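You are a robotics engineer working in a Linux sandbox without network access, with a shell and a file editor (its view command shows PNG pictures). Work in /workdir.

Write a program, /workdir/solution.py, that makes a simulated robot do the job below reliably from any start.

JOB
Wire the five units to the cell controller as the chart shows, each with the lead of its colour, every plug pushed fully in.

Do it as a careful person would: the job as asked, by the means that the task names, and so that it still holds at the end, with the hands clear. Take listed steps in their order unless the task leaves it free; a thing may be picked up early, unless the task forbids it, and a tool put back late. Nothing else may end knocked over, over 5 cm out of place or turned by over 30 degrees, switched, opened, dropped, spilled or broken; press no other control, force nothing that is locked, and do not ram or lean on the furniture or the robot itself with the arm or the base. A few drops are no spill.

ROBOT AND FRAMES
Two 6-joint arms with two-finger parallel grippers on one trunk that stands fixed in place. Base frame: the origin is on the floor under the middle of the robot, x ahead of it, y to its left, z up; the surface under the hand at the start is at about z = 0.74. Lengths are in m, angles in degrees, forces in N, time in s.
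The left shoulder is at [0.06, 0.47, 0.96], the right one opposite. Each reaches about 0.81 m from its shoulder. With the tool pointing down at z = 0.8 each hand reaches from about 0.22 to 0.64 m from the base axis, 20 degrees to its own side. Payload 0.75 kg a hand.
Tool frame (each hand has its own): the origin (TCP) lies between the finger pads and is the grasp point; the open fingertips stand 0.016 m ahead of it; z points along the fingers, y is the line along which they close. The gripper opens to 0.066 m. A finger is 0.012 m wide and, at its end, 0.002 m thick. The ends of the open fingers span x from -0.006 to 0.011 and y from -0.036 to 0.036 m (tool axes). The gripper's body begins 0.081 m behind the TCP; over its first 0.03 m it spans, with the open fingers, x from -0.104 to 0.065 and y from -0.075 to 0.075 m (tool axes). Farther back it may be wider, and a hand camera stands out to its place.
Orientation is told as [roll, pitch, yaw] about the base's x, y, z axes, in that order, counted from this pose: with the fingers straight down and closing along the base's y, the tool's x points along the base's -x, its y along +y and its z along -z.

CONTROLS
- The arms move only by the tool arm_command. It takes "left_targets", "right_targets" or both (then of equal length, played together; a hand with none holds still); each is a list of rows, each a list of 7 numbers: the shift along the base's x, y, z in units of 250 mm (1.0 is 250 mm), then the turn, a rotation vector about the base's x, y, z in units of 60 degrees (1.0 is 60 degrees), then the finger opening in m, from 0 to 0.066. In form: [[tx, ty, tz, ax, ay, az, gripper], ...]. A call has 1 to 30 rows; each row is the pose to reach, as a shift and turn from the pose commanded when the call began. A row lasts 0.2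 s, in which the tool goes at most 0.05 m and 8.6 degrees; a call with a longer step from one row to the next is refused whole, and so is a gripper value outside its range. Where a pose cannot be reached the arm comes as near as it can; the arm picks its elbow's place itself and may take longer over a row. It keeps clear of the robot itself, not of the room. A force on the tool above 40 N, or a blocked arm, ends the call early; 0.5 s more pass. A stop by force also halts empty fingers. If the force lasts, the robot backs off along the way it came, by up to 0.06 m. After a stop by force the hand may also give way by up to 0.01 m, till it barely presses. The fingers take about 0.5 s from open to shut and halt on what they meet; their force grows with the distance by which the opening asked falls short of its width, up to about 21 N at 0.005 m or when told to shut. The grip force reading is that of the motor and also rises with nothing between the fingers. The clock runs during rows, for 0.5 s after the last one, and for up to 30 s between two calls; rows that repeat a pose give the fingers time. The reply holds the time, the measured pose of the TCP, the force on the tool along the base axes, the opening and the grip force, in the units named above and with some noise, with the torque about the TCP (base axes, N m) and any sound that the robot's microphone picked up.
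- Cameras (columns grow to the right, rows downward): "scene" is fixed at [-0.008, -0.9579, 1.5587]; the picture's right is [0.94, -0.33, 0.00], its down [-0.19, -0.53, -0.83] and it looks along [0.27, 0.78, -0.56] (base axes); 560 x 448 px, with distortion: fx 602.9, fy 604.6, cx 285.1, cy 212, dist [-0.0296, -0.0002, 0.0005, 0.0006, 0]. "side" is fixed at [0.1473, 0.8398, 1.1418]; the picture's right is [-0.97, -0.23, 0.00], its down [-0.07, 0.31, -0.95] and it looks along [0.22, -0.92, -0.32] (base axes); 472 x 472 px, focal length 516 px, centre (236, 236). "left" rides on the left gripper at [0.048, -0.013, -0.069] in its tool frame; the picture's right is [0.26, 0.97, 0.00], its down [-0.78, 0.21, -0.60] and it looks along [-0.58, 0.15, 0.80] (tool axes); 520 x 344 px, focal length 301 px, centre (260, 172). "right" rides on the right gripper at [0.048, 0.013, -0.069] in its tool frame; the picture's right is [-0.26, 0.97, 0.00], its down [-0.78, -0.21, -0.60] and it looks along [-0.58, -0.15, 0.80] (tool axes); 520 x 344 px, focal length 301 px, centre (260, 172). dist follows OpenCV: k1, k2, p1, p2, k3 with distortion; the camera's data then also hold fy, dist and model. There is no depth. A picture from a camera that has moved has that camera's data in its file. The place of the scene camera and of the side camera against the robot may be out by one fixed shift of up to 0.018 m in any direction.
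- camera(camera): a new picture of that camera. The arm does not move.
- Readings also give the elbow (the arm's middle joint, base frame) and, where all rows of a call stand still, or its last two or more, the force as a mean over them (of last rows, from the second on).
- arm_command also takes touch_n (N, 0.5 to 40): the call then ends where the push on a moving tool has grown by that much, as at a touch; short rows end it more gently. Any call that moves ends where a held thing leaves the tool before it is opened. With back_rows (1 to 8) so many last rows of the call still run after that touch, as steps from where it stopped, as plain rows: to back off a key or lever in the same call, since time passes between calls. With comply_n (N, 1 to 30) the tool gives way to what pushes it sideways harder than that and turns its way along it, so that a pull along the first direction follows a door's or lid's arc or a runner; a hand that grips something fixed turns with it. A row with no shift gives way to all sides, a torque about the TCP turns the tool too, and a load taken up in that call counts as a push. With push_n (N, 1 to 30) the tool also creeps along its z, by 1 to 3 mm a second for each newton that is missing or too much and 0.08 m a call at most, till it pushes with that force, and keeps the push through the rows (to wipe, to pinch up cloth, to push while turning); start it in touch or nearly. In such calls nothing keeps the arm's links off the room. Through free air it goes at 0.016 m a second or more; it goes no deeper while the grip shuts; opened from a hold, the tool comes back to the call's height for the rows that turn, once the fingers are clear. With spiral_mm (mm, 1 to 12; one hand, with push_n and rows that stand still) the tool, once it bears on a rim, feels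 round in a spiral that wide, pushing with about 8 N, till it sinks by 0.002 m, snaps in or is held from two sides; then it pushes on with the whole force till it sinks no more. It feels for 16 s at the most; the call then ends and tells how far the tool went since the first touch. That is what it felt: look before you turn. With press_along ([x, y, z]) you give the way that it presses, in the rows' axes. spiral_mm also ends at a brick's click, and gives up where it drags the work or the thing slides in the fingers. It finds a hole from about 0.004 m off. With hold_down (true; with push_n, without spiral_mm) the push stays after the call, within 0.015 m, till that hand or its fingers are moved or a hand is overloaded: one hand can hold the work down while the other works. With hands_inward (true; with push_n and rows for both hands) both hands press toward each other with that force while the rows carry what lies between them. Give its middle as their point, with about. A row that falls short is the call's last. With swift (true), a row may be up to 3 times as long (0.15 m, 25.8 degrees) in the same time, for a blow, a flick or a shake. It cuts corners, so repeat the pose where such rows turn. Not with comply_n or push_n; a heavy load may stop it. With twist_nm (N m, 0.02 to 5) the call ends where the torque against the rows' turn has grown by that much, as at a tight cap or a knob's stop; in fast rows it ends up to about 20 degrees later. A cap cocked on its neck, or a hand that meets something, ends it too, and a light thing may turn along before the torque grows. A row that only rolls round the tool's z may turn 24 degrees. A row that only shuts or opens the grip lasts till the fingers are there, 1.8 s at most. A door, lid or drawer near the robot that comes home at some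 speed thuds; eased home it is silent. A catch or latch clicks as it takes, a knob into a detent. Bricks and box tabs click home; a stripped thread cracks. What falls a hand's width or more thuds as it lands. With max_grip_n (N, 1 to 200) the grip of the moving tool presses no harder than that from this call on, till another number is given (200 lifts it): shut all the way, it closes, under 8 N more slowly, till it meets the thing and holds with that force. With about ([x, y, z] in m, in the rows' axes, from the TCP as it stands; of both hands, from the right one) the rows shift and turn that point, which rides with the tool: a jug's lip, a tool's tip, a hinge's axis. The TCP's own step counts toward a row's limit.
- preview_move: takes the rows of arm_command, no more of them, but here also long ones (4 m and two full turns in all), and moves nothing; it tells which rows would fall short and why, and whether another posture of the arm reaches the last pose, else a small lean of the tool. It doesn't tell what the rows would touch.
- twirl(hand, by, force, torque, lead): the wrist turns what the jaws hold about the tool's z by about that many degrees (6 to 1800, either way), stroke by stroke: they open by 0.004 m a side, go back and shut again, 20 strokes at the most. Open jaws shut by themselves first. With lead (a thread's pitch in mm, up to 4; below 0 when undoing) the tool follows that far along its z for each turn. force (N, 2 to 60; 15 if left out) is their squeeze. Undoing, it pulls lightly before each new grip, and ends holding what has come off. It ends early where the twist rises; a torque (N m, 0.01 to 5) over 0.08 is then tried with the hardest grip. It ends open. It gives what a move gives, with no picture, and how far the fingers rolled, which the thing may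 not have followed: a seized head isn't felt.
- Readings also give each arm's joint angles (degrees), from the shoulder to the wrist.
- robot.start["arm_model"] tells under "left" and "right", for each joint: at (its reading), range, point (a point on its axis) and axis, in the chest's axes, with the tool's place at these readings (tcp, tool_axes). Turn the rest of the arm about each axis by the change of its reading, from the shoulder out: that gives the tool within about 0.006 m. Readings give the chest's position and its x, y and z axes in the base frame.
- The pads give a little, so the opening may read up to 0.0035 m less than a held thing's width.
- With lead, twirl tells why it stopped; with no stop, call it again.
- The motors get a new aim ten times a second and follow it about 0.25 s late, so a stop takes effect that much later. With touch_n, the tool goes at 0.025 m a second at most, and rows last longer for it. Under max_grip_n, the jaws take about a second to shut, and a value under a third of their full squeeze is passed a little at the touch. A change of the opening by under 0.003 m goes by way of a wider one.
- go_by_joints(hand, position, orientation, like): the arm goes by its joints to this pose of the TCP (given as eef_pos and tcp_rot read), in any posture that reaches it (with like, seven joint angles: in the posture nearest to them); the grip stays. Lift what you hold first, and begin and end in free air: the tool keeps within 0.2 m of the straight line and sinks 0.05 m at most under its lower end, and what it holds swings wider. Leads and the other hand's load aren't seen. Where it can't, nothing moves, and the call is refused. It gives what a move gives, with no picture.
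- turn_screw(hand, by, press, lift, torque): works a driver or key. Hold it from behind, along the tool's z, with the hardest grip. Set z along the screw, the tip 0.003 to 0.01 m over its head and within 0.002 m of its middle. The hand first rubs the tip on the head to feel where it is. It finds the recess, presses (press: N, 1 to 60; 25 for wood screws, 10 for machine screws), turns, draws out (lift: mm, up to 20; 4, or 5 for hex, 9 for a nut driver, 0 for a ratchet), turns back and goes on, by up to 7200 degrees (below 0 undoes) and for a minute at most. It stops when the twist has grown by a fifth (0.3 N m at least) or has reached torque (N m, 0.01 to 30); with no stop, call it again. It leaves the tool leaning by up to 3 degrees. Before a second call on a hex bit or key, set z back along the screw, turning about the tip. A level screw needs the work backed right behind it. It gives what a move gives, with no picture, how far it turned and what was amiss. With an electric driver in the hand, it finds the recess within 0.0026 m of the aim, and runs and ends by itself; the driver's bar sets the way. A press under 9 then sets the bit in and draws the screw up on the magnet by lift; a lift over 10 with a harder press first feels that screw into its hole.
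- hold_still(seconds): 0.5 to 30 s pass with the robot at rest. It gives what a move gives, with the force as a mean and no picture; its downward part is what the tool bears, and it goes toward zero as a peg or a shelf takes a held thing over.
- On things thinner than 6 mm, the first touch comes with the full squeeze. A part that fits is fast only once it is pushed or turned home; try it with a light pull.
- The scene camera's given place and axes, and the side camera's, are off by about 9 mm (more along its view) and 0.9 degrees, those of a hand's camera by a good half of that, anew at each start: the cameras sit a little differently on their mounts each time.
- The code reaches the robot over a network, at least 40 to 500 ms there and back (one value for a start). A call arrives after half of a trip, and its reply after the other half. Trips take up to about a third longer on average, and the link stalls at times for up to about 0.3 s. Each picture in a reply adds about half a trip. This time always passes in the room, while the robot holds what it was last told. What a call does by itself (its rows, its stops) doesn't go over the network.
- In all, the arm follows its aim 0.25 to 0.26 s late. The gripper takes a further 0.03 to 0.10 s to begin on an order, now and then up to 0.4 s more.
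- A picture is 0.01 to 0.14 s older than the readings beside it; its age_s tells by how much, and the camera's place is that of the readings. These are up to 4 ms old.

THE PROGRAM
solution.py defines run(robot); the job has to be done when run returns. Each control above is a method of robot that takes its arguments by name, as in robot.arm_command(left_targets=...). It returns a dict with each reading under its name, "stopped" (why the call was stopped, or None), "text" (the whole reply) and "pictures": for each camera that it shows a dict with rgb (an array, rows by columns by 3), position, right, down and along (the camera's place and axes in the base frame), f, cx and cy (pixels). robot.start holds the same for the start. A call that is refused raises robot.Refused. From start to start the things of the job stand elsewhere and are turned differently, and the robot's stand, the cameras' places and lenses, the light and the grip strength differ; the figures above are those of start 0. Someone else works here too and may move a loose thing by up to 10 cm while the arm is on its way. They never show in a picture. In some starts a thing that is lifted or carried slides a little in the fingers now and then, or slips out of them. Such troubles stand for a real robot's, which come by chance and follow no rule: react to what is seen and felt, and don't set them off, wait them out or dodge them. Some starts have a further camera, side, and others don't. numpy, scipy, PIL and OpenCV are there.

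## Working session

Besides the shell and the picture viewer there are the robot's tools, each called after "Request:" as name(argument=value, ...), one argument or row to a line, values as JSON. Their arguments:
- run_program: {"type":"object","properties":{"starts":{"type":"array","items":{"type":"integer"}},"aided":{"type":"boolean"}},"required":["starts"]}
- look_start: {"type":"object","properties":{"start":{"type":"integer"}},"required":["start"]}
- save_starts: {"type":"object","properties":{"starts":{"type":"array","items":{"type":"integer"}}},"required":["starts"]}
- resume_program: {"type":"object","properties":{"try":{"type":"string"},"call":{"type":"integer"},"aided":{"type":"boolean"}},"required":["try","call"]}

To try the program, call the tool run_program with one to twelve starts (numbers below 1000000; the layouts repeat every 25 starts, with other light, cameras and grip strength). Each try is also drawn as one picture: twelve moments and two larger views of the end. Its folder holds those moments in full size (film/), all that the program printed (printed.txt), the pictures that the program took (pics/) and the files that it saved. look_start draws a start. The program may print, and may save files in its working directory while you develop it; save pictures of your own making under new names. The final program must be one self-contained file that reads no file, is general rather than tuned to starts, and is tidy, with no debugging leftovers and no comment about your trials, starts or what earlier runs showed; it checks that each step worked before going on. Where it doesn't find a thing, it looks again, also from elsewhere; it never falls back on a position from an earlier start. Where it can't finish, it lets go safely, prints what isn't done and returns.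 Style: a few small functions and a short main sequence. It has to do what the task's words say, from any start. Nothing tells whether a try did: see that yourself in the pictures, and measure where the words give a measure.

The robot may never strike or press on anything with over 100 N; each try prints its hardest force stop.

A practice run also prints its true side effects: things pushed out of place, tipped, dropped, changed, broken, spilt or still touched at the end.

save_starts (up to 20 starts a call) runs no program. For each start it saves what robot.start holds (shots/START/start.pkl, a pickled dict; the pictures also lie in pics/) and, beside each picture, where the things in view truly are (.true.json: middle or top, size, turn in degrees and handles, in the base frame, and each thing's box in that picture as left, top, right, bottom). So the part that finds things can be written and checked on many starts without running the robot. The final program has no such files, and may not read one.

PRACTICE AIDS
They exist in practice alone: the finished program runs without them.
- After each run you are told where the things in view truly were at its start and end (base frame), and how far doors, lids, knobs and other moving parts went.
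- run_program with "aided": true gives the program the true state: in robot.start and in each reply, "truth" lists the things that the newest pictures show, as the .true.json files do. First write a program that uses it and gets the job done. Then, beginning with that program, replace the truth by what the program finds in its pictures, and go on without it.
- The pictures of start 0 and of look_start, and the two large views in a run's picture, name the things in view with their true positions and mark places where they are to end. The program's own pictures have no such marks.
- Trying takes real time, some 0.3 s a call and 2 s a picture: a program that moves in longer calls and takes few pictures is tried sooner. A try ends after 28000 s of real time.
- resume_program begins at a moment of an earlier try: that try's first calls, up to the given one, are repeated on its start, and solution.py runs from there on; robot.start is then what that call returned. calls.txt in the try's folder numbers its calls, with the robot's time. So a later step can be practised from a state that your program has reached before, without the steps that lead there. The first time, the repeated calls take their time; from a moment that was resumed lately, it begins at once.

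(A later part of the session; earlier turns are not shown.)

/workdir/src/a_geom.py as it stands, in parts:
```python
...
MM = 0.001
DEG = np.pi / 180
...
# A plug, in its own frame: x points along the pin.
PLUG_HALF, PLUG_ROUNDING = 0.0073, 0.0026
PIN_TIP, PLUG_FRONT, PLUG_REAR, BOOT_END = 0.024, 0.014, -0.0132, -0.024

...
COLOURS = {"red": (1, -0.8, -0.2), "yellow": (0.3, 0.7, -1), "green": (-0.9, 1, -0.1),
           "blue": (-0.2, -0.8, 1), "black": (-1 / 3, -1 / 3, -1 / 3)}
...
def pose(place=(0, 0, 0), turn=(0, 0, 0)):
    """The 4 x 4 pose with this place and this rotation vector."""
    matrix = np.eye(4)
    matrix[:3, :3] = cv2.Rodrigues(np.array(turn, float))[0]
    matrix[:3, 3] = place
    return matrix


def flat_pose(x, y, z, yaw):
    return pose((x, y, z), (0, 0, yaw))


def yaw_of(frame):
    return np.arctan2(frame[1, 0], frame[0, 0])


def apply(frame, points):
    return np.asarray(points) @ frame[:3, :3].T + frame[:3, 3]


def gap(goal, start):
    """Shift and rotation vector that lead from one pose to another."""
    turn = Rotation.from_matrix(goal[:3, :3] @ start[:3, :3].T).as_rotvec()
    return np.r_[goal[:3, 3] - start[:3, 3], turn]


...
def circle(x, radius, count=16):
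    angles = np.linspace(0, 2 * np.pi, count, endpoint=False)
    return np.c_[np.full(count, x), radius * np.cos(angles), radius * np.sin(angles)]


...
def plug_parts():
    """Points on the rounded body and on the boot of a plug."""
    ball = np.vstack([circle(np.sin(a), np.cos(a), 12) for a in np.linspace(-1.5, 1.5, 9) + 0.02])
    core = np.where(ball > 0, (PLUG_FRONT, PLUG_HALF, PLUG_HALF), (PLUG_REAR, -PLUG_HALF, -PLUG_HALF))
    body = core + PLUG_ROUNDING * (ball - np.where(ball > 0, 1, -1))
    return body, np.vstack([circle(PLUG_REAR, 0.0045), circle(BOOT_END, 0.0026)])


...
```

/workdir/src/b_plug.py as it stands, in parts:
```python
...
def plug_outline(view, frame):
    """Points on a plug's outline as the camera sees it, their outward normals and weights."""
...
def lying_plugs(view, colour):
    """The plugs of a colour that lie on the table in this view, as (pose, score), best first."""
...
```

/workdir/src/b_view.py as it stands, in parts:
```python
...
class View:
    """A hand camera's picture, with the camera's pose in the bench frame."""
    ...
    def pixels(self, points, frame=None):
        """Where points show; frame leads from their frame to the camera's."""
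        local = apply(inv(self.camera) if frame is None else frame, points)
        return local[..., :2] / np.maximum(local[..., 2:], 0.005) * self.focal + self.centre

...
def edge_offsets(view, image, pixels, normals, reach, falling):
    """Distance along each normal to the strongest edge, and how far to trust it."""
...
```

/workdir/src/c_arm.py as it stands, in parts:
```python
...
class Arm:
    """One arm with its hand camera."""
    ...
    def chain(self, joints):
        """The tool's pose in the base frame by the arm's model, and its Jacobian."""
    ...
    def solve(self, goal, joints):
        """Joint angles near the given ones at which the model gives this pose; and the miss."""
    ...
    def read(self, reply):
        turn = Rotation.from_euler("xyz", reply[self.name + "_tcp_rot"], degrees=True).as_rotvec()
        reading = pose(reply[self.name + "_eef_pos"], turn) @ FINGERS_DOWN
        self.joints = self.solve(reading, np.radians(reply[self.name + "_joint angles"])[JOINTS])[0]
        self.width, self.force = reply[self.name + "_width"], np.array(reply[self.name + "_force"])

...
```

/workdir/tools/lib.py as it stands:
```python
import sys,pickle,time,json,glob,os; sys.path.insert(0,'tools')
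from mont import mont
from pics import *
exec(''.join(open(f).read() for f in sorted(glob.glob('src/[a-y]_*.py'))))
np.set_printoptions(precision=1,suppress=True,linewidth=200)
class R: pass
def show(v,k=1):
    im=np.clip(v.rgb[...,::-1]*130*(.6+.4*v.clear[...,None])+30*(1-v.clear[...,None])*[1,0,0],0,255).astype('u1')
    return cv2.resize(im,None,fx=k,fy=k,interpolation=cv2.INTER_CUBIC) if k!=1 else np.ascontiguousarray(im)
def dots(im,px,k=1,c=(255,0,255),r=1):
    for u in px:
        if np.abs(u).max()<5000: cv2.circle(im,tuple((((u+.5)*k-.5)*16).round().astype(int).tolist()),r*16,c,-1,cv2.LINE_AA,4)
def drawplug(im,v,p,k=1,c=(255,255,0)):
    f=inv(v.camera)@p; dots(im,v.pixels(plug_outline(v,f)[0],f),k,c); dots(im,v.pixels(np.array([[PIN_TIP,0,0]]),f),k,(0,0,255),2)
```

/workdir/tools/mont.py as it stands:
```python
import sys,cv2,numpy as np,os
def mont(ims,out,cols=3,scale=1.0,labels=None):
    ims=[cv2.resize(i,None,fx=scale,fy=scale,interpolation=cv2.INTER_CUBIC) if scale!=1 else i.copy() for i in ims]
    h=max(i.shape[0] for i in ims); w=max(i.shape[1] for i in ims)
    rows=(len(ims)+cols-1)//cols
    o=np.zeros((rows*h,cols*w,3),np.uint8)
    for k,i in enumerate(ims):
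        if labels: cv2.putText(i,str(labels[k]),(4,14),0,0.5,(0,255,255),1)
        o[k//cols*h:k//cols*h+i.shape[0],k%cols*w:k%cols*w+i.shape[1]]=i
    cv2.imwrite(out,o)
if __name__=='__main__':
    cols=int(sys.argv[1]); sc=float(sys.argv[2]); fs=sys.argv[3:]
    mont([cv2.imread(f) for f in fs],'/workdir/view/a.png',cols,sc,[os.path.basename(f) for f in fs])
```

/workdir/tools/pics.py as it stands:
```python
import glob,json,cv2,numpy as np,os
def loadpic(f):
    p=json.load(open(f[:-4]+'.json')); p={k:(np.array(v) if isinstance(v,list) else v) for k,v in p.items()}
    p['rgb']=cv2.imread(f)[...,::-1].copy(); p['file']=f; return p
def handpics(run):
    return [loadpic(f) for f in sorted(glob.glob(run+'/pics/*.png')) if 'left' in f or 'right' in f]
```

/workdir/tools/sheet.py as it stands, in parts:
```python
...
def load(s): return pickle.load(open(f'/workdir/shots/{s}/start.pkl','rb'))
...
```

View /workdir/view/a.png

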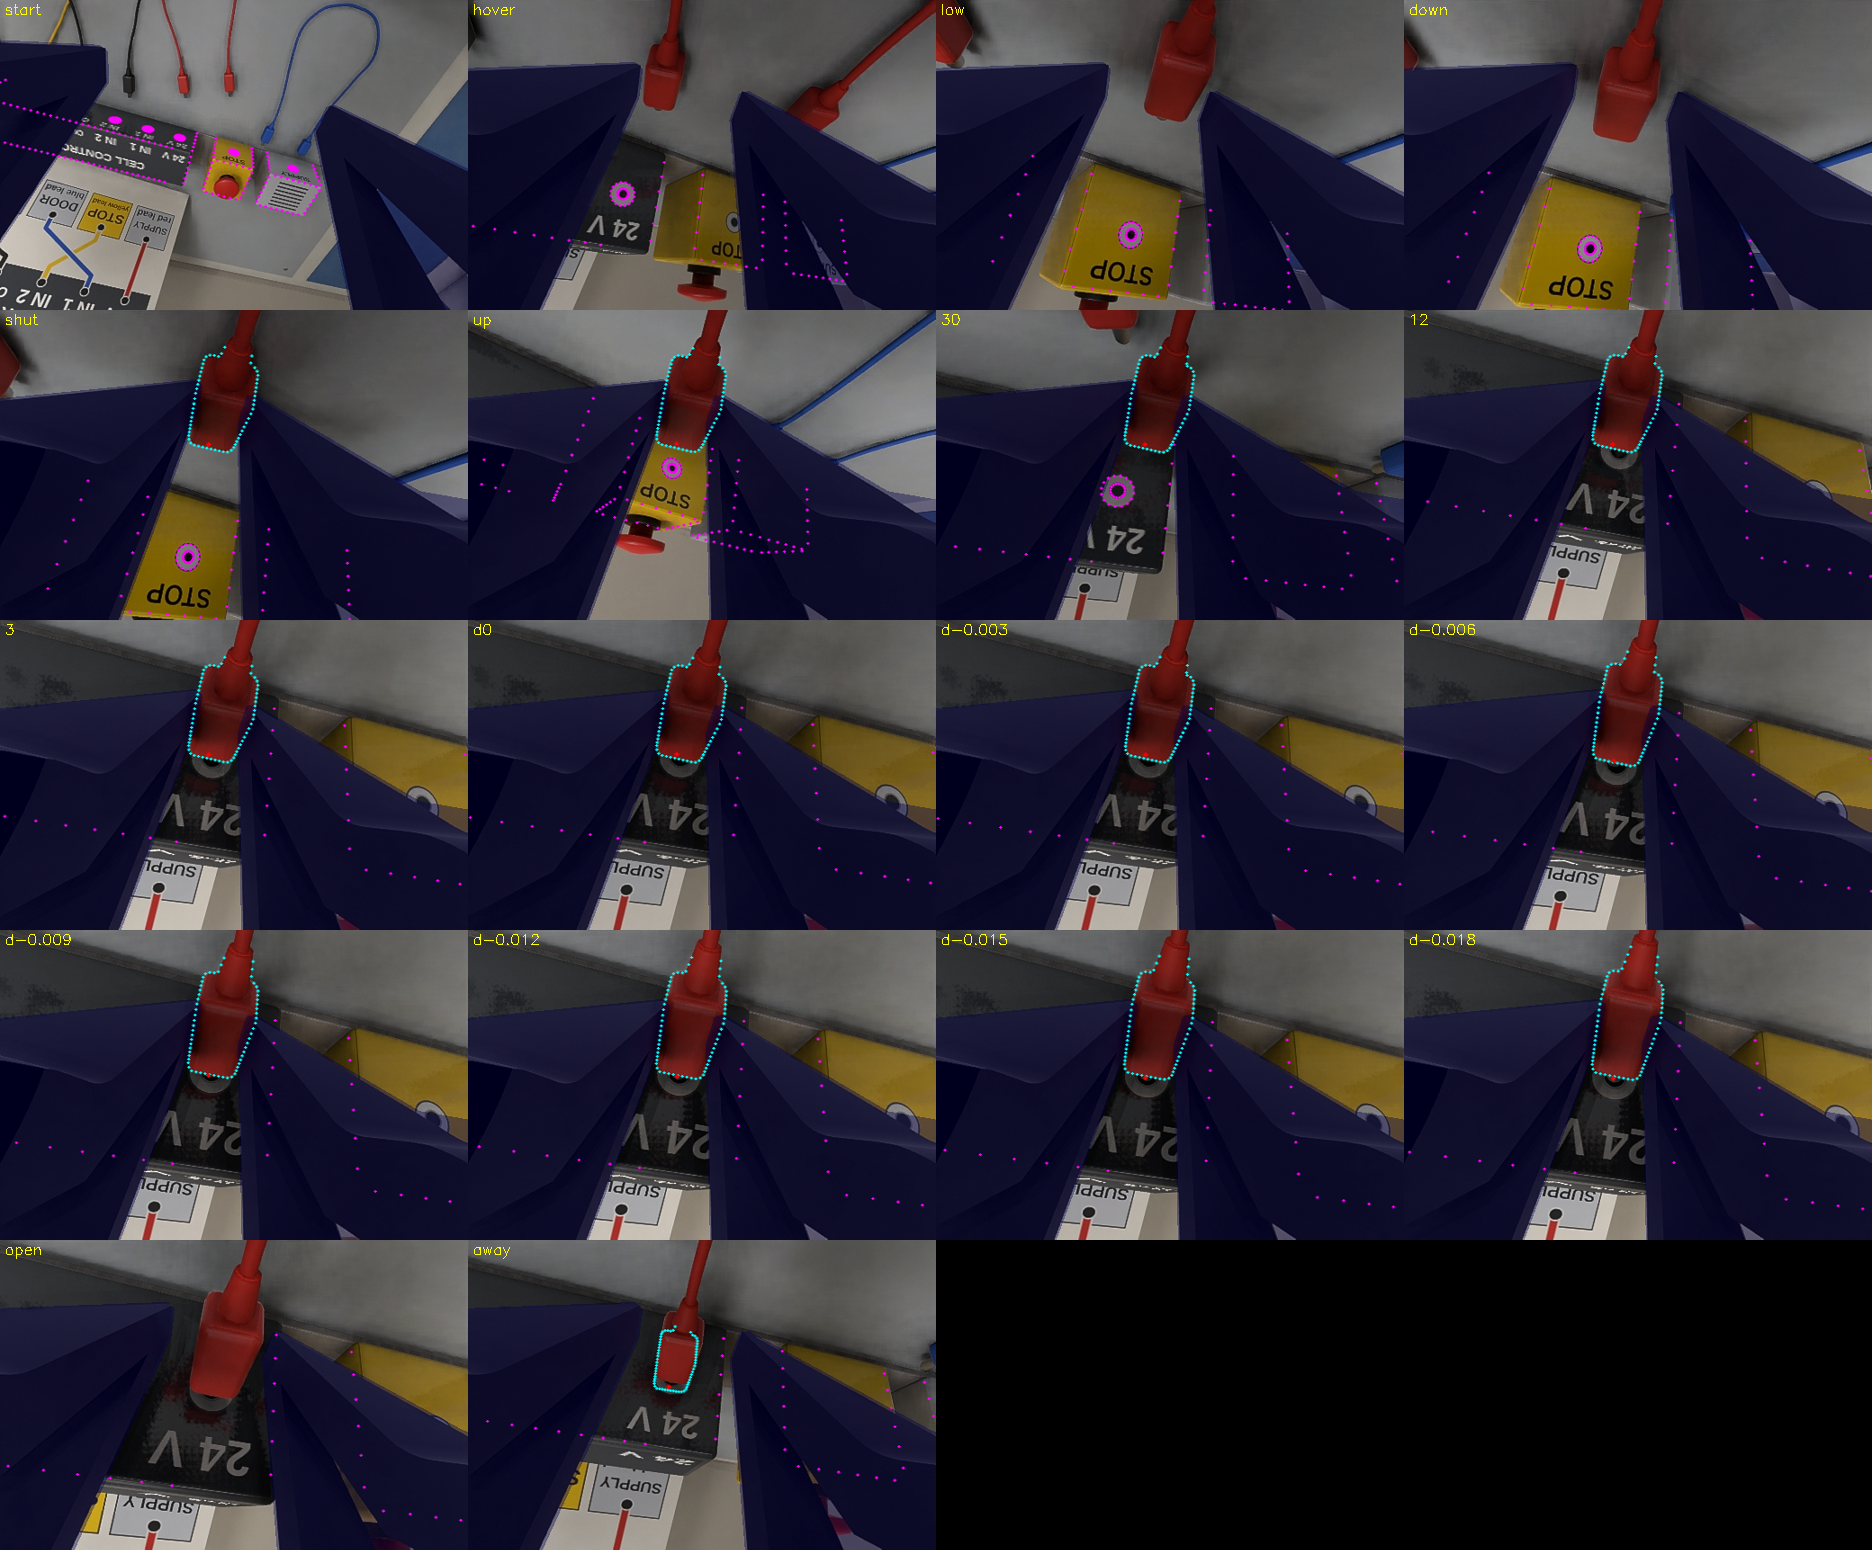

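```bash
cd /workdir && cat > tools/k1.py <<'EOF'
exec(open('tools/lib.py').read())
np.set_printoptions(precision=2)
for s in (0,1,2):
    log=pickle.load(open(f'runs/005_start{s}/log.pkl','rb')); r=R(); r.start=log[0][1]
    for h in('left','right'):
        a=Arm(r,h); X=[];Y=[]
        for tag,e in log[1:]:
            if tag!='f': continue
            a.read(e); C=np.eye(4); C[:3,3],C[:3,:3]=e['cmd'][h]
            qc=a.solve(C,a.joints)[0]; J=a.chain(a.joints)[1]
            X.append(qc-a.joints); Y.append(-J.T@np.r_[e[h+'_force'],e[h+'_ft_torque']])
        X=np.array(X);Y=np.array(Y)
        fit=[np.polyfit(X[:,k],Y[:,k],1) for k in range(6)]
        print(s,h[0],'K',np.array([f[0] for f in fit]),'off deg',np.array([-f[1]/f[0]/DEG for f in fit]),'corr',np.array([np.corrcoef(X[:,k],Y[:,k])[0,1] for k in range(6)]),'tau range',np.ptp(Y,axis=0)/2)
EOF
python tools/k1.py; cat runs/006_start0/calls.txt | tail -22 | cut -c1-200
python - <<'EOF'
import cv2,glob,sys
sys.path.insert(0,'/workdir/tools')
from mont import mont
fs=sorted(glob.glob('/workdir/runs/006_start0/pics/*left.png'))
print(len(fs))
ims=[cv2.convertScaleAbs(cv2.imread(fs[k])[0:200,170:330],alpha=1.6) for k in (1,2,3,4,7,8,16,17)]
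mont(ims,'/workdir/view/a.png',4,3)
EOF
```

```text
0 l K [-14.84 139.46 291.5   73.93 120.37   0.84] off deg [-0.57  0.22 -1.46  0.59  0.71 -0.99] corr [-0.06  0.97  0.77  0.79  0.68  0.06] tau range [1.48 3.16 3.5  0.68 1.55 0.13]
0 r K [ 29.   127.07 284.66  27.5   82.23   1.48] off deg [ 0.43  1.08 -0.89 -1.28  0.08  1.43] corr [0.28 0.97 0.92 0.67 0.68 0.11] tau range [0.54 3.1  2.66 0.34 1.02 0.12]
1 l K [ 38.79 125.31 209.91  73.75  48.06   8.48] off deg [-0.04  0.18 -1.04  0.91  0.36 -0.67] corr [0.35 0.96 0.71 0.73 0.44 0.46] tau range [0.79 3.24 2.75 0.57 1.4  0.13]
1 r K [ 43.19 124.19 275.69  20.71  82.5    0.67] off deg [ 0.41  1.09 -0.71 -1.34  0.04  1.38] corr [0.42 0.96 0.82 0.64 0.76 0.06] tau range [0.61 2.94 2.56 0.34 1.03 0.12]
2 l K [ 38.16 125.72 211.12  48.2   62.9    7.77] off deg [ 0.29  0.51 -1.44  0.2   0.75  0.2 ] corr [0.3  0.97 0.76 0.58 0.62 0.46] tau range [0.69 2.99 2.82 0.59 1.49 0.13]
2 r K [-22.05 130.72 307.97  15.93 117.12   1.46] off deg [ 0.66  0.98 -0.88 -1.47  0.19  2.51] corr [-0.18  0.97  0.89  0.57  0.73  0.15] tau range [0.64 2.9  3.27 0.31 1.63 0.12]
35 45.2 s arm_command
36 46.4 s hold_still
37 46.7 s camera
38 48.6 s arm_command
39 49.8 s hold_still
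40 50.1 s camera
41 52.0 s arm_command
42 53.3 s hold_still
43 53.6 s camera
44 55.6 s arm_command
45 56.9 s hold_still
46 57.1 s camera
47 59.5 s arm_command
48 60.8 s hold_still
49 61.1 s camera
50 62.4 s arm_command
51 63.8 s arm_command
52 65.0 s hold_still
53 65.3 s camera
54 66.8 s arm_command
55 68.1 s hold_still
56 68.5 s camera
19
```

View /workdir/view/a.png

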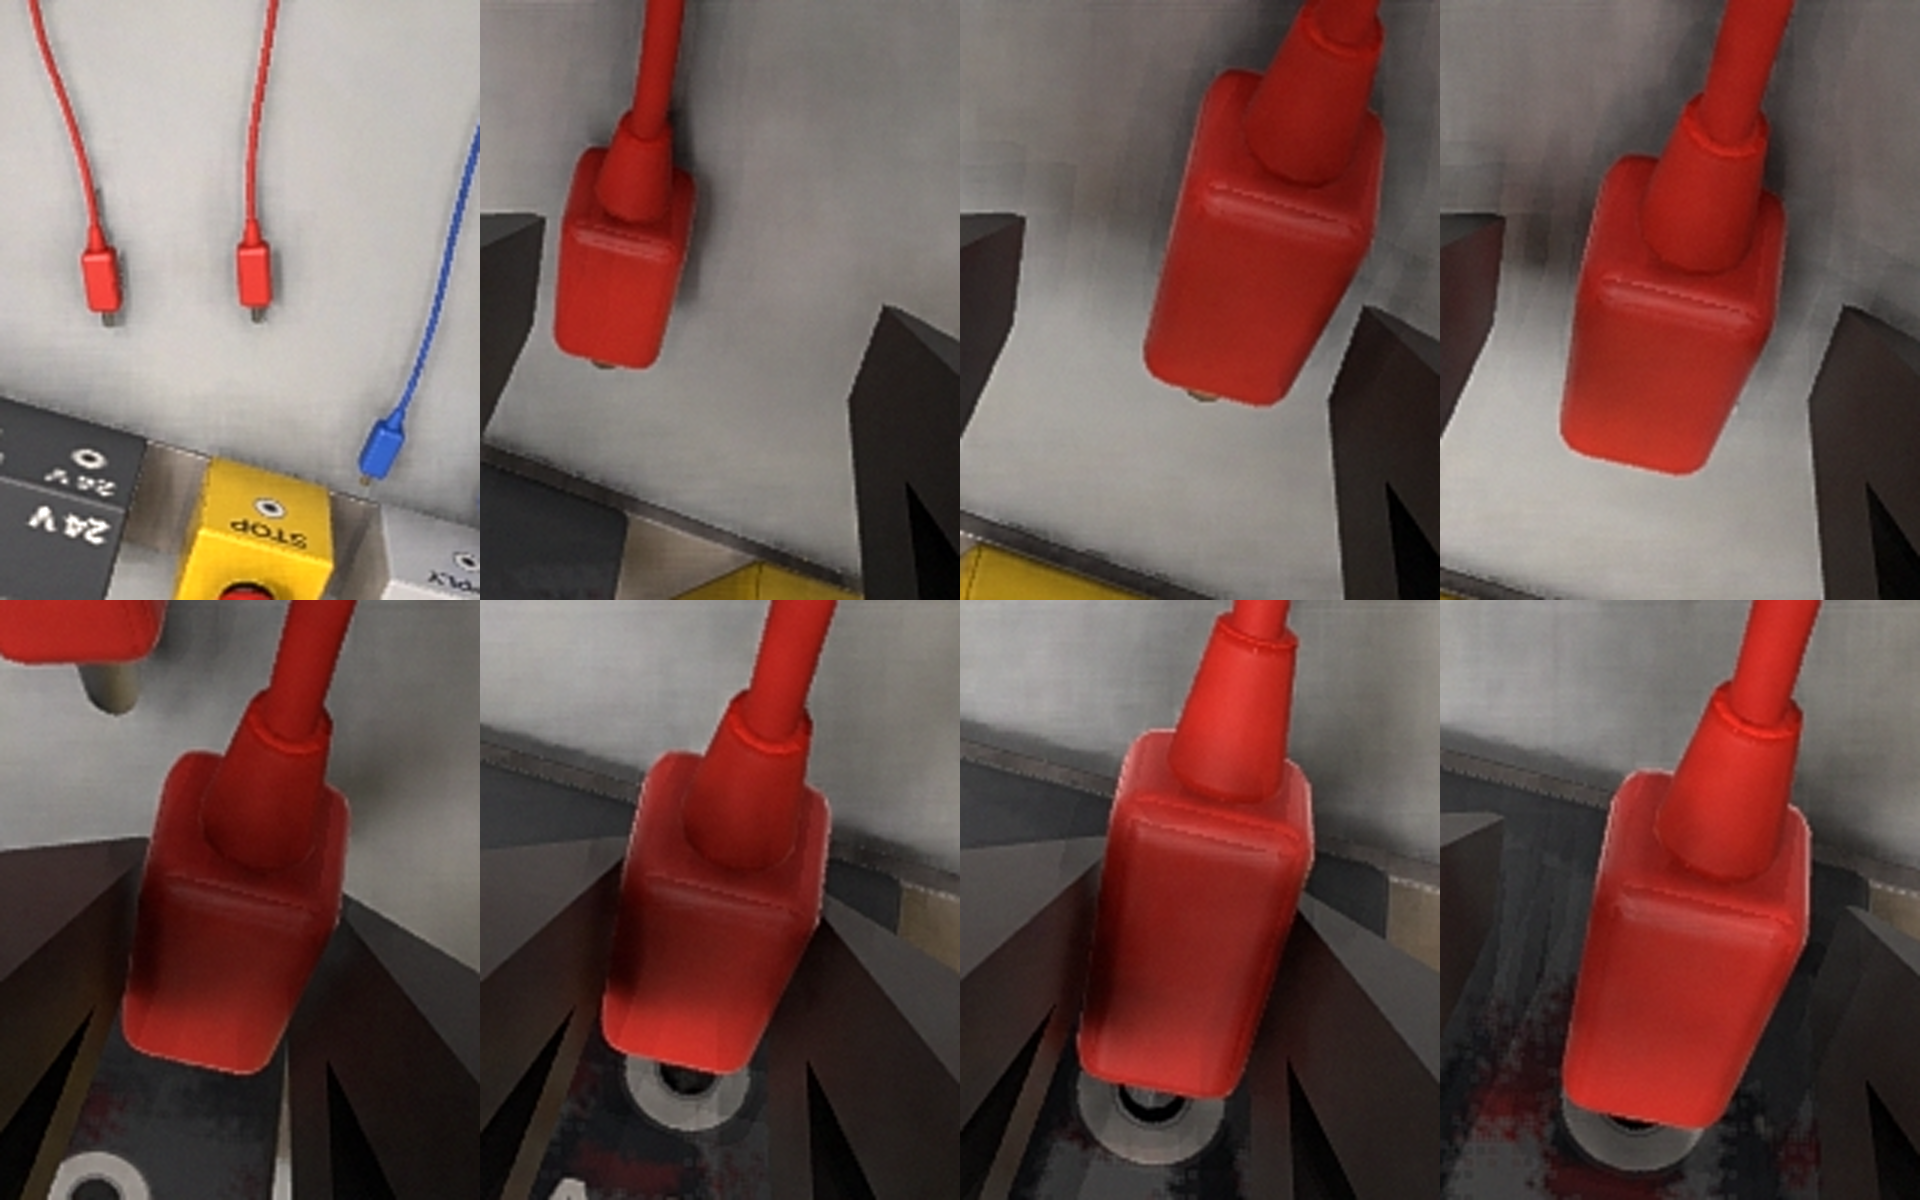

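```bash
cd /workdir && cat > tools/pm.py <<'EOF'
exec(open('tools/lib.py').read())
from scipy.optimize import least_squares
np.set_printoptions(precision=2)
log=pickle.load(open('runs/006_start0/log.pkl','rb'))
def parts(s):
    hy,hz,rd,fr,re,b0,b1,be=s*MM
    ball = np.vstack([circle(np.sin(a), np.cos(a), 16) for a in np.linspace(-1.5, 1.5, 13) + 0.02])+1e-9
    core = np.where(ball > 0, (fr, hy, hz), (re, -hy, -hz))
    return core + rd * (ball - np.where(ball > 0, 1, -1)), np.vstack([circle(re, b0,32), circle(be, b1,32)])
V=[];Ps=[]
for e in log:
    v=View.__new__(View); v.__dict__=e[1]
    if e[0] in('hover','low','down'):
        P=flat_pose(-.1025,.1755,.0075,19.5*DEG)
        if e[0]=='hover': P=flat_pose(-.099,.177,.0075,19.5*DEG)
    elif e[0] in('shut','up','30','12','3','d-0.015'): P=e[3]
    else: continue
    V.append(v);Ps.append(P)
s=np.array([7.5,7.5,2.0,14,-14,4.5,2.8,-24.]); free=[2,4,5,6,7]
X=np.zeros((len(V),6))
def hullsd(px,part,v,f):
    h=cv2.convexHull(np.float32(v.pixels(part,f)),returnPoints=False)[:,0]; c=v.pixels(part[h],f); d=np.roll(c,-1,0)-c; n=np.c_[d[:,1],-d[:,0]]/(norm(d,axis=1)[:,None]+1e-9)
    return ((px[:,None]-c)*n).sum(2).max(1)
for it in range(4):
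    PLUG_PARTS=parts(s); E=[]
    for v,P,x in zip(V,Ps,X):
        f=inv(v.camera)@P@pose(x[:3],x[3:]); pts,n,w=plug_outline(v,f); px=v.pixels(pts,f)
        o,g=edge_offsets(v,v.rgb@np.float32(COLOURS['red']),px,n,4 if it<2 else 2,True); E.append((px+n*o[:,None])[g>.5])
    def res(z):
        t=s.copy(); t[free]=z[:len(free)]; pp=parts(t); r=[]
        for k,(v,P,x,px) in enumerate(zip(V,Ps,z[len(free):].reshape(-1,6),E)):
            f=inv(v.camera)@P@pose(x[:3],x[3:]); r.append(np.minimum(hullsd(px,pp[0],v,f),hullsd(px,pp[1],v,f))); r.append(x[3:]/DEG*(.5 if k<3 else .03)*[1,1,.1])
        return np.concatenate(r)
    r=least_squares(res,np.r_[s[free],X.ravel()],loss='soft_l1',f_scale=.3,x_scale=np.r_[np.ones(len(free)),np.tile([MM]*3+[DEG]*3,len(V))],diff_step=None,max_nfev=15)
    s[free]=r.x[:len(free)]; X=r.x[len(free):].reshape(-1,6); print(s,np.median(abs(r.fun)))
ims=[];PLUG_PARTS=parts(s)
for v,P,x,e in zip(V,Ps,X,E):
    Q=P@pose(x[:3],x[3:]); print(gap(Q,np.eye(4))*np.r_[[1000]*3,[57.3]*3],apply(Q,[.024,0,0])*1000)
    im=show(v,3); drawplug(im,v,Q,3); dots(im,e,3,(0,255,0)); ims.append(im[:560,540:960])
mont(ims,'view/a.png',5,1)
EOF
python tools/pm.py
```

```text
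[  7.5    7.5    3.14  14.   -15.39   4.31   0.41 -39.73] 0.09607072771101338
[  7.5    7.5    3.35  14.   -15.44   4.38   1.   -35.34] 0.11331299752822854
[  7.5    7.5    3.26  14.   -15.36   4.37   0.09 -41.3 ] 0.09169435841254603
[  7.5    7.5    3.28  14.   -15.25   4.26   0.   -43.65] 0.0987458564039887
[-97.3  177.45   7.75   0.09   0.15  19.69] [-74.7  185.53   7.7 ]
[-100.08  176.29    7.17    0.42    2.02   19.92] [-77.53 184.47   6.38]
[-100.48  176.42    6.92   -0.02    1.13   19.54] [-77.86 184.44   6.46]
[-100.96  175.21    8.19   -0.69    2.18   19.55] [-78.36 183.23   7.25]
[-110.45  172.42   71.5    -1.31    2.11   19.55] [-87.85 180.44  70.54]
[-55.24 131.78  31.58   2.34   0.37   0.91] [-31.24 132.16  31.43]
[-29.77 122.89  42.17   0.01  -0.01   0.74] [ -5.78 123.2   42.18]
[-23.87 125.08  40.37   1.02   0.24   0.33] [  0.13 125.22  40.27]
[-18.56 125.53  35.98   0.88 -11.6    2.35] [  4.93 126.47  40.81]
```

View /workdir/view/a.png

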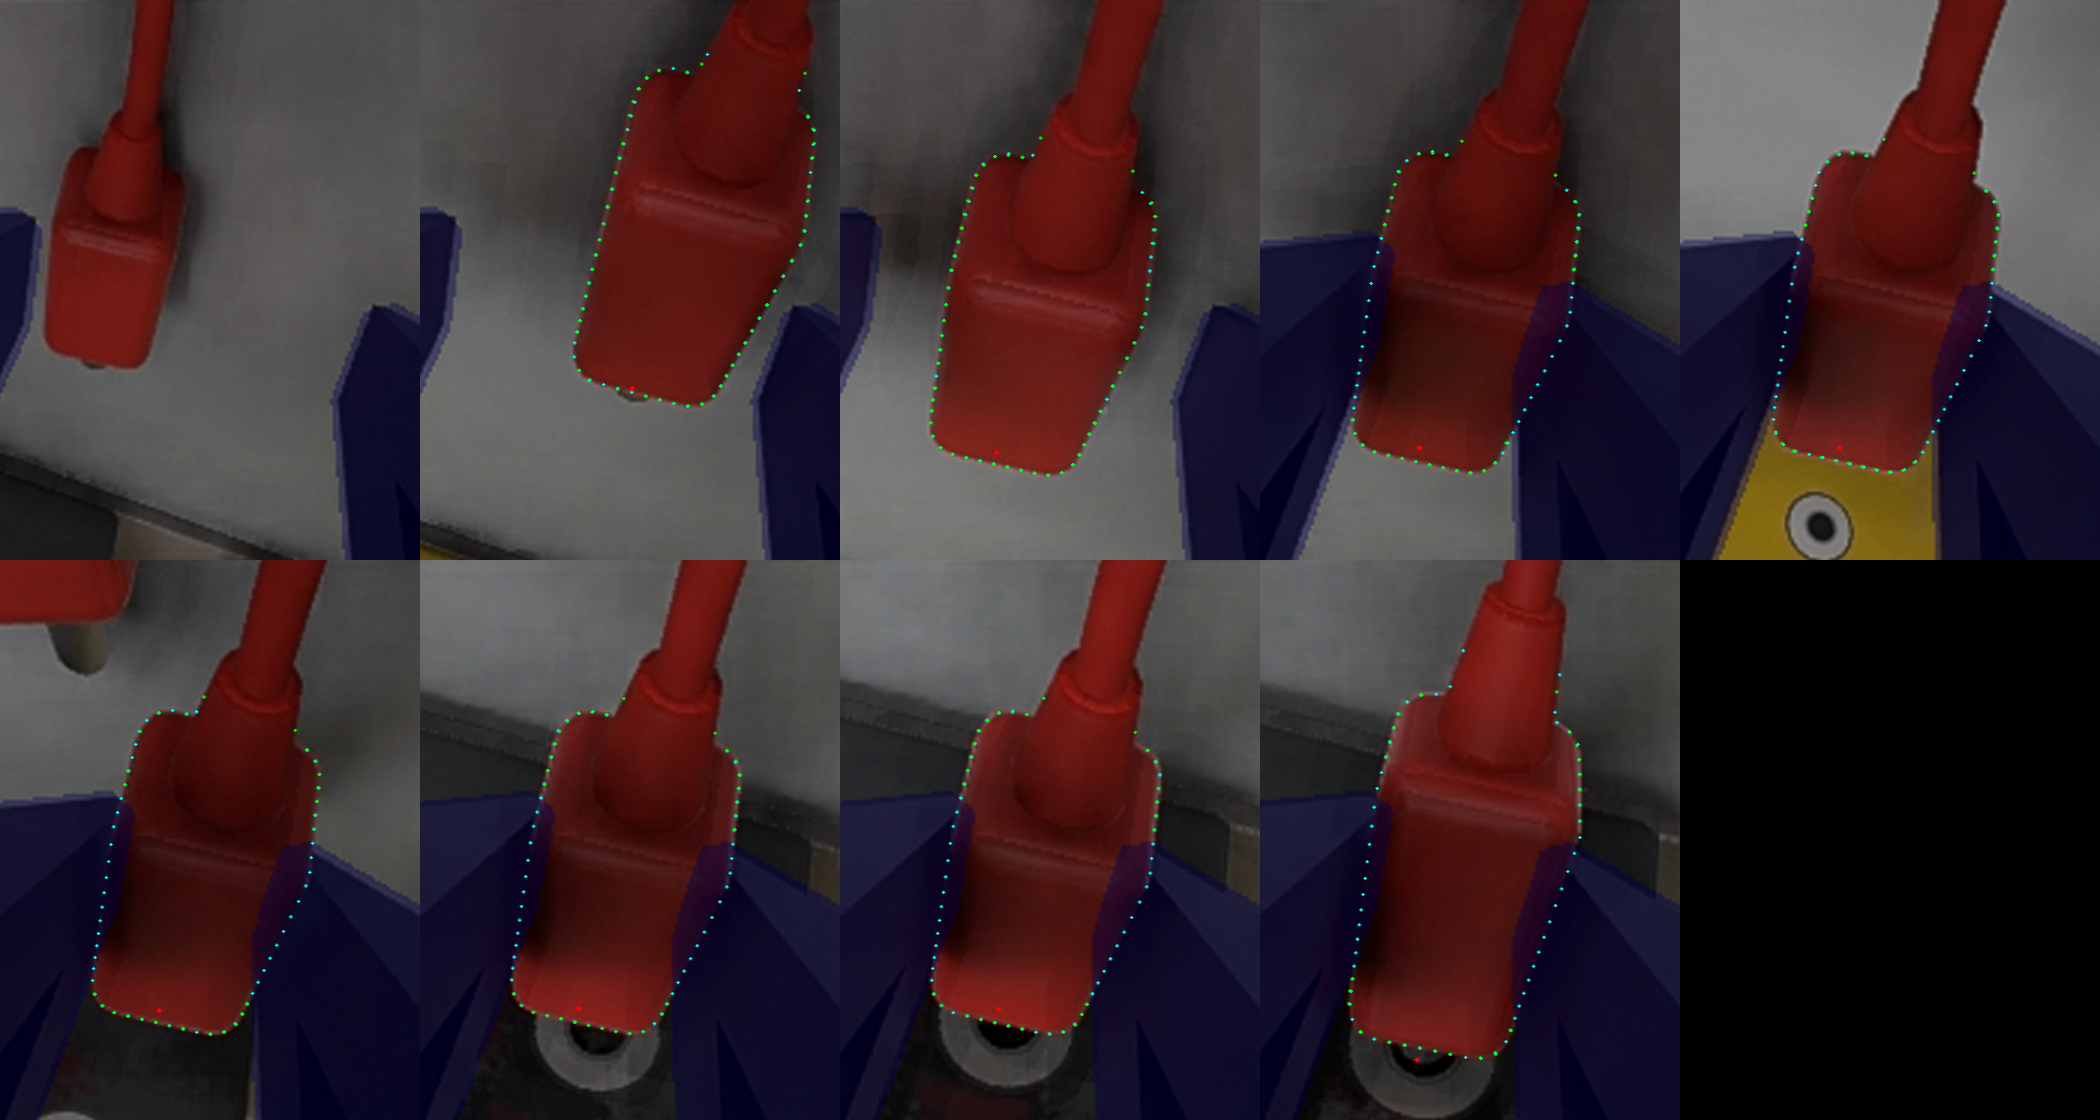

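```bash
cd /workdir && python - <<'EOF'
s=open('tools/pm.py').read()
s=s.replace("free=[2,4,5,6,7]","free=[2,4,5,6]")
s=s.replace("    V.append(v);Ps.append(P)","    v.clear[:]=1; V.append(v);Ps.append(P)")
s=s.replace("E.append((px+n*o[:,None])[g>.5])","E.append((px+n*o[:,None])[(g>.5)&~((pts[:,1]>0)&(pts[:,0]>-.008)&(pts[:,0]<.011)&(len(E)>2))])")
s=s.replace("'d-0.015'","'d-0.009','d-0.015'")
open('tools/pm.py','w').write(s)
EOF
python tools/pm.py
```

```text
[  7.5    7.5    3.11  14.   -15.25   4.31   2.91 -24.  ] 0.11530403709913567
[  7.5    7.5    3.31  14.   -15.16   4.35   2.89 -24.  ] 0.14206709776101312
[  7.5    7.5    3.28  14.   -15.13   4.4    2.87 -24.  ] 0.10247226449348279
[  7.5    7.5    3.27  14.   -15.06   4.4    2.87 -24.  ] 0.1051033036023239
[-97.37 177.57   7.58   0.05   0.27  19.7 ] [-74.77 185.66   7.47]
[-100.18  176.22    7.13   -0.34    1.05   19.66] [-77.58 184.3    6.67]
[-100.62  176.38    6.94    0.41    0.91   19.51] [-78.   184.39   6.6 ]
[-100.73  175.33    7.88    0.16    1.18   19.56] [-78.12 183.36   7.41]
[-110.57  172.36   71.52   -1.01    1.92   19.49] [-87.96 180.36  70.66]
[-55.18 131.8   31.43   2.38  -0.32   0.85] [-31.18 132.15  31.58]
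[-29.4  122.92  41.81   0.13  -1.25   0.63] [ -5.41 123.18  42.33]
[-23.6  125.12  40.07   1.15  -0.85   0.27] [  0.4  125.23  40.43]
[-19.48 125.73  37.1    0.29 -10.34   1.95] [  4.12 126.53  41.41]
[-18.1  125.6   35.4    0.72 -14.69   2.18] [  5.09 126.46  41.49]
```

View /workdir/view/a.png

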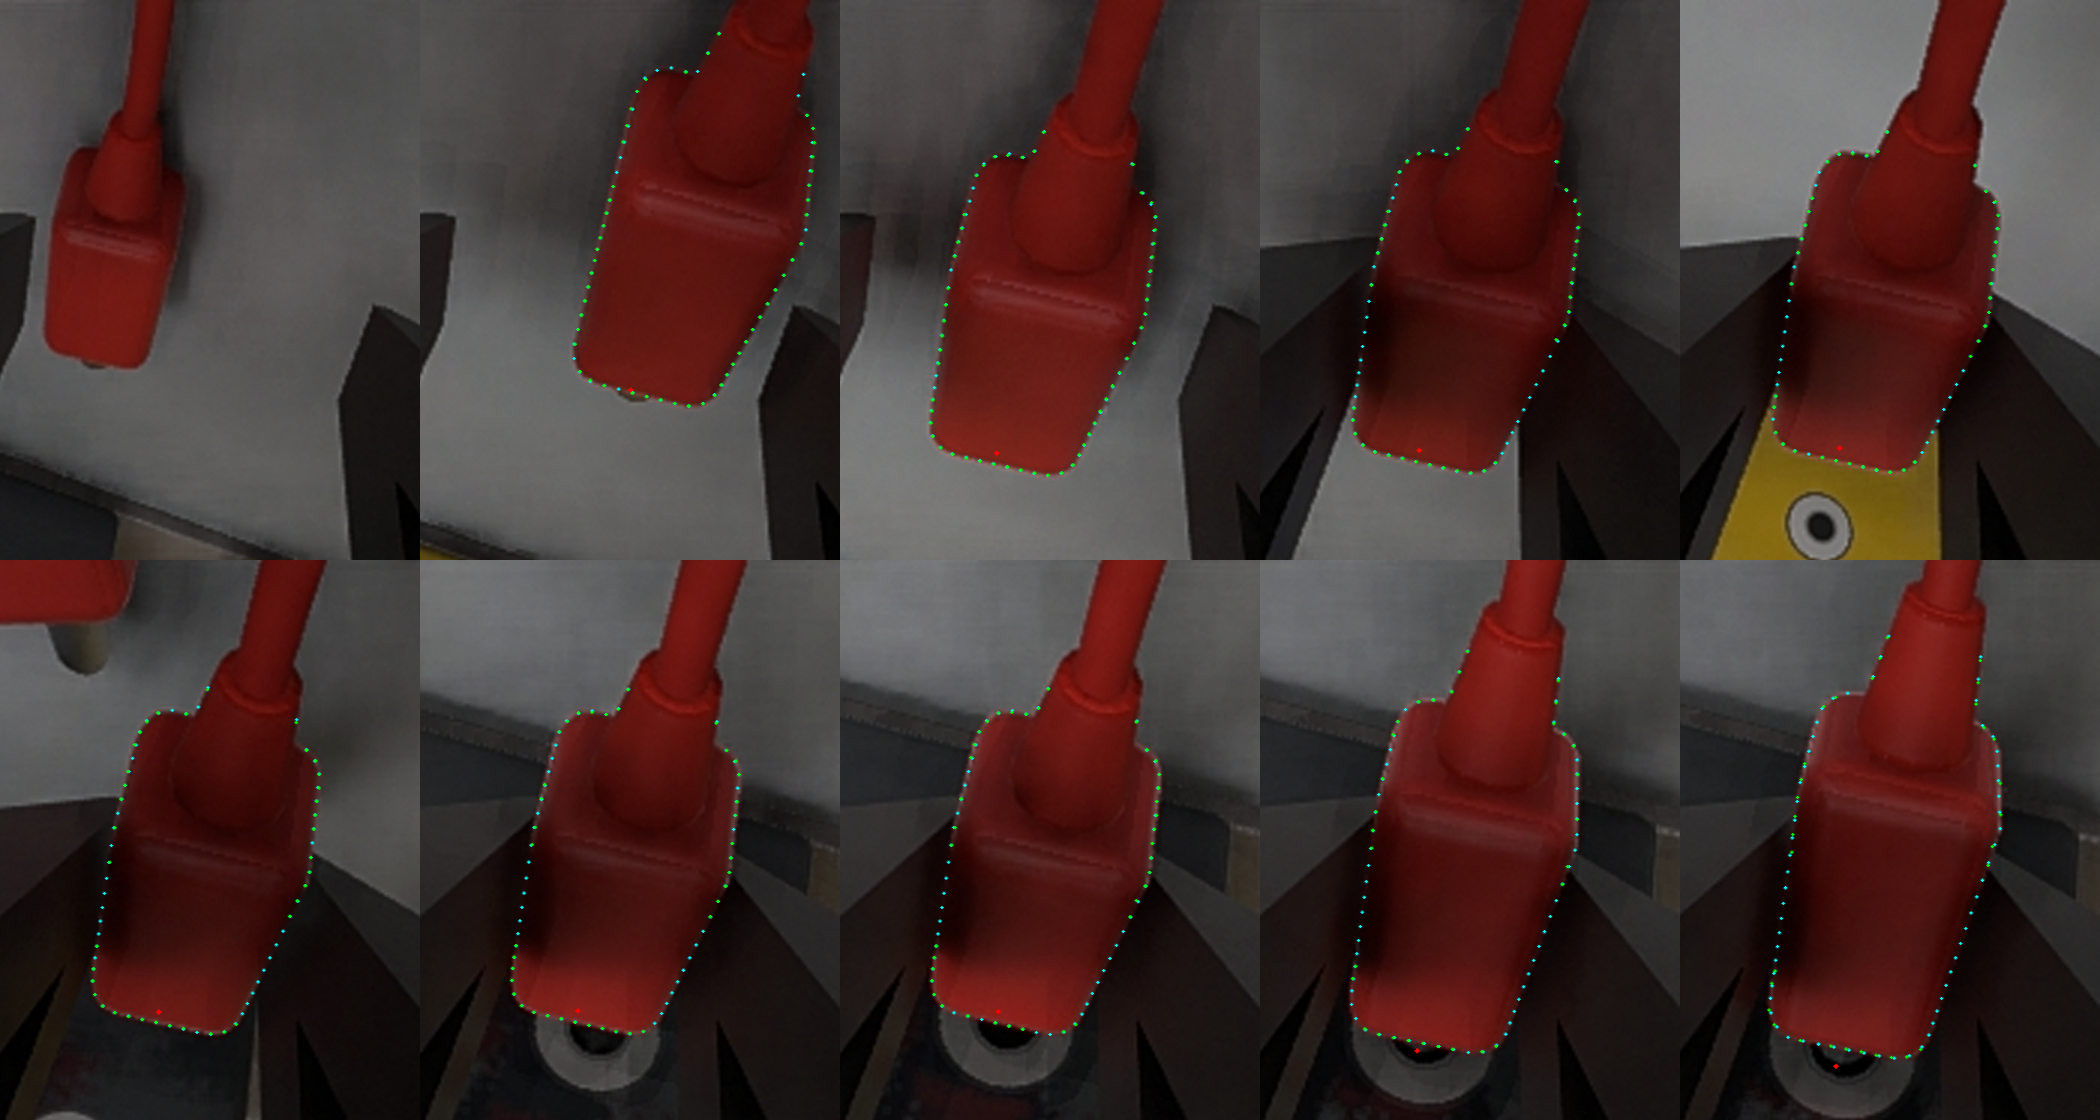

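```bash
cd /workdir && python - <<'EOF'
s=open('src/a_geom.py').read()
s=s.replace("0.0073, 0.0026\n","0.0075, 0.0033\n").replace("0.014, -0.0132, -0.024","0.014, -0.0151, -0.024").replace("circle(PLUG_REAR, 0.0045), circle(BOOT_END, 0.0026)","circle(PLUG_REAR, 0.0044), circle(BOOT_END, 0.0029)")
open('src/a_geom.py','w').write(s)
EOF
cat > tools/st.py <<'EOF'
exec(open('tools/lib.py').read())
out=pickle.load(open('view/views.pkl','rb')); L={}
for s in range(25):
    tr={}
    for q in json.load(open(f'shots/{s}/pics/000_left.true.json'))['things']+json.load(open(f'shots/{s}/pics/000_scene.true.json'))['things']:
        if 'plug' in q['name']: tr[tuple(q['centre'])]=q
    A=[];B=[]
    for h in('left','right'):
        d,x=out[s,h]; v=View.__new__(View); v.__dict__=d
        if len(v.seen)<3: continue
        for c in COLOURS:
            for p,sc in lying_plugs(v,c):
                b=flat_pose(*x[:4])@p; q=min((q for q in tr.values() if q['name'].startswith(c)),key=lambda q:norm(b[:2,3]-q['centre'][:2]))
                if sc>.6: A.append(p[:2,3]);B.append(q['centre'][:2])
    M=cv2.estimateAffinePartial2D(np.float32(A)*1000,np.float32(B)*1000,method=cv2.LMEDS)[0]; yaw=np.arctan2(M[1,0],M[0,0]); A=np.array(A);B=np.array(B)
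    F=flat_pose(0,0,.74,yaw); F[:2,3]=np.median(B-A@F[:2,:2].T,0)
    P=[(q['name'].split()[0],inv(F)@flat_pose(*q['centre'],(q['yaw']+90)*DEG)) for q in tr.values()]; P.sort(key=lambda e:-e[1][1,3]); L[s]=(F,P)
    print('%2d %3.0f %4.0f %2.0f|'%(s,*F[:2,3]*1000,yaw/DEG),' '.join('%s%4.0f,%4.0f,%3.0f'%(c[0] if c!='black' else 'k',*p[:2,3]*1000,yaw_of(p)/DEG) for c,p in P))
pickle.dump(L,open('view/layouts.pkl','wb'))
EOF
python tools/st.py
```

```text
 0 495   30  0| b -27, 334, -3 b -31, 264, -3 r -98, 176, 20 r -74, 110, 20 k -49,  30,  7 k -41, -39,  2 y -25, -97,-12 y -41,-165,-13 g -54,-250, 11 g -40,-319, 11
 1 495   30 -0| b-104, 378, 12 b -89, 309, 12 r -83, 177, 19 r -67, 109, 16 k -89,  13,-14 k-111, -53,-20 y -28, -59,-26 y -63,-119,-28 g -37,-217,-23 g -64,-282,-23
 2 545  -20  0| b-166, 312, 26 b-137, 247, 24 r -98, 195, 11 r-138, 121, 21 k -61,  49, -1 k -68, -18,-14 y -89,-147, -6 y -97,-216, -6 g-123,-300, 14 g-106,-368, 14
 3 545  -70  0| b-115, 345, 14 b -98, 278, 12 r -76, 186,-30 r-113, 125,-29 k -46,  23, 19 y-139,   0,  1 k -24, -43, 19 y-138, -70,  1 g-124,-270, 37 g -82,-327, 37
 4 545  -20 -0| b-102, 292, 27 b -68, 231, 28 r -55, 172,-12 r -71, 103,-12 k -90, -10, -7 k -98, -80, -7 y -90,-120, 10 y -78,-189, 11 g -40,-264,-24 g -69,-328,-23
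 5 545  -69 -0| b -98, 345,-30 b-133, 285,-30 r -78, 139, -2 r -80,  69, -3 k -70, -12,-30 k-107, -72,-31 y -37,-100, -4 y -54,-170, -4 g -22,-256,-21 g -49,-321,-23
 6 545   80  0| b-109, 323,-15 b-127, 255,-15 r -84, 165, 31 r -49, 107, 26 k -38,  22, -8 y-118,  -7,  5 k -45, -48, -6 y-109, -76,  3 g -26,-158,-11 g -39,-226,-11
 7 545  -20 -0| b-120, 321, -3 b-123, 251, -3 r-133, 181,  2 r-133, 111,  1 k -60,  27,-24 k -87, -37,-26 y -89,-159,  2 y -87,-229,  2 g-163,-280, 23 g-136,-345, 23
 8 545   30 -0| b -98, 321,-23 b-125, 256,-23 r-114, 202, -2 r-116, 132, -2 k -28,  78,-30 k -63,  17,-30 y -56, -39, 20 y -32,-104, 19 g -49,-214, -6 g -57,-284, -6
 9 495   80 -0| b -98, 333, 25 b -69, 269, 24 r -72, 151,-21 r -98,  86,-22 k-114,  10, 24 k -86, -55, 26 y -75,-101,-14 y-105,-167, -8 g -75,-256,-19 g -98,-322,-19
10 545  -20  0| b-190, 327, 39 b-144, 262, 48 r -56, 186,  1 r -56, 116,  1 k -45,  28,-11 k -59, -41,-11 y -33,-162,-23 g-125,-212, -4 y -60,-226,-23 g-130,-281, -4
11 545 -120 -0| b-109, 319,-24 r -30, 256,-11 b-138, 255,-24 r -43, 187,-11 k -84,  45,  4 k -79, -25,  4 y -30,-131,-11 y -44,-199,-11 g-109,-231,  6 g-101,-301,  6
12 495   30  0| b -21, 391,-15 b -38, 323,-15 r -77, 146, 18 r -55,  80, 18 k -48,  18, 13 k -34, -49,  9 y -54,-148,-17 y -77,-213,-20 g -68,-317,-26 g -99,-380,-26
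13 546   30 -0| b -86, 310, 25 b -55, 246, 26 r -98, 173,-19 r-123, 108,-21 k -70, -12, 28 k -37, -74, 28 y-127,-111,-25 y-157,-174,-25 g-109,-279, 32 g -72,-339, 32
14 545  -70  0| b-112, 350, 29 b -78, 289, 29 r-178, 144, 30 r-144,  83, 30 k-122,   4, 29 k -88, -57, 29 y -55,-125,  5 y -50,-195,  5 g -67,-295,  5 g -61,-365,  5
15 495 -120 -0| b -28, 320, -2 b -30, 250, -2 r -58, 213,  2 r -57, 143, -1 k -53, 105,-13 k -69,  37,-14 y -39, -88, -4 y -45,-157, -9 g -68,-212,-31 g-102,-273,-31
16 544  -21 -0| b-127, 319, -5 b-133, 249, -5 r -64, 190, -6 r -76, 120,-10 k -96,  46,-18 k-124, -17,-25 y -57, -91,-11 y -71,-160,-11 g -93,-211, -4 g -97,-281, -4
17 546   80 -0| b -64, 379,  8 b -55, 309,  5 r -60, 216,-28 r -95, 156,-29 k -47,  30, 12 k -33, -39, 12 y -90, -86,-17 y-118,-149,-25 g -72,-240,-35 g-113,-297,-36
18 495   30  0| b -56, 308, 20 b -30, 242, 26 r -30, 152,-24 r -59,  88,-24 k -59,  27, 27 k -27, -36, 29 y-105, -68, 15 y -86,-135, 15 g -73,-318, 21 g -48,-384, 21
19 545  -20 -0| b -76, 315, -4 b -81, 245, -4 r -67, 193,  1 r -66, 123,  1 k -85, -12, 36 k -42, -68, 37 y -71,-136,-37 y-115,-190,-41 g-162,-278, 21 g-137,-343, 21
20 545  -20 -0| b -46, 316,-17 b -69, 251,-22 r -23, 177,-27 r -53, 114,-26 k -85,  11,-25 k-115, -53,-25 y -35,-114,-16 y -54,-181,-15 g -52,-237,-33 g -90,-296,-33
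21 545  -20 -0| b-102, 308, 29 b -69, 246, 29 r-149,  79,  1 k -43,  33, -9 r-138,  12, -3 k -55, -36, -8 y -86,-113, 14 y -69,-181, 14 g-158,-271,-38 g-201,-326,-38
22 545  -70 -0| b-176, 309, 33 b-138, 250, 33 r -47, 163,-18 r -69,  97,-18 k -45,  53,  2 k -43, -17,  2 y-119, -96,-16 y-138,-163,-16 g -75,-270, 37 g -33,-326, 37
23 545  -20 -0| b-130, 312, 29 b-100, 250, 26 r-130, 186,  8 k -48, 149, -6 r-117, 117,  4 k -59,  80, -1 y-117,-114,  3 y-113,-184,  3 g -42,-237,-27 g -74,-299,-27
24 545   29  0| b-199, 301, 46 b-153, 248, 38 r-102, 182,-26 r-132, 118,-23 k -53,  10,  5 k -41, -59,  9 y -98,-109,-30 y-134,-169,-29 g -28,-230,-29 g -60,-293,-29
```

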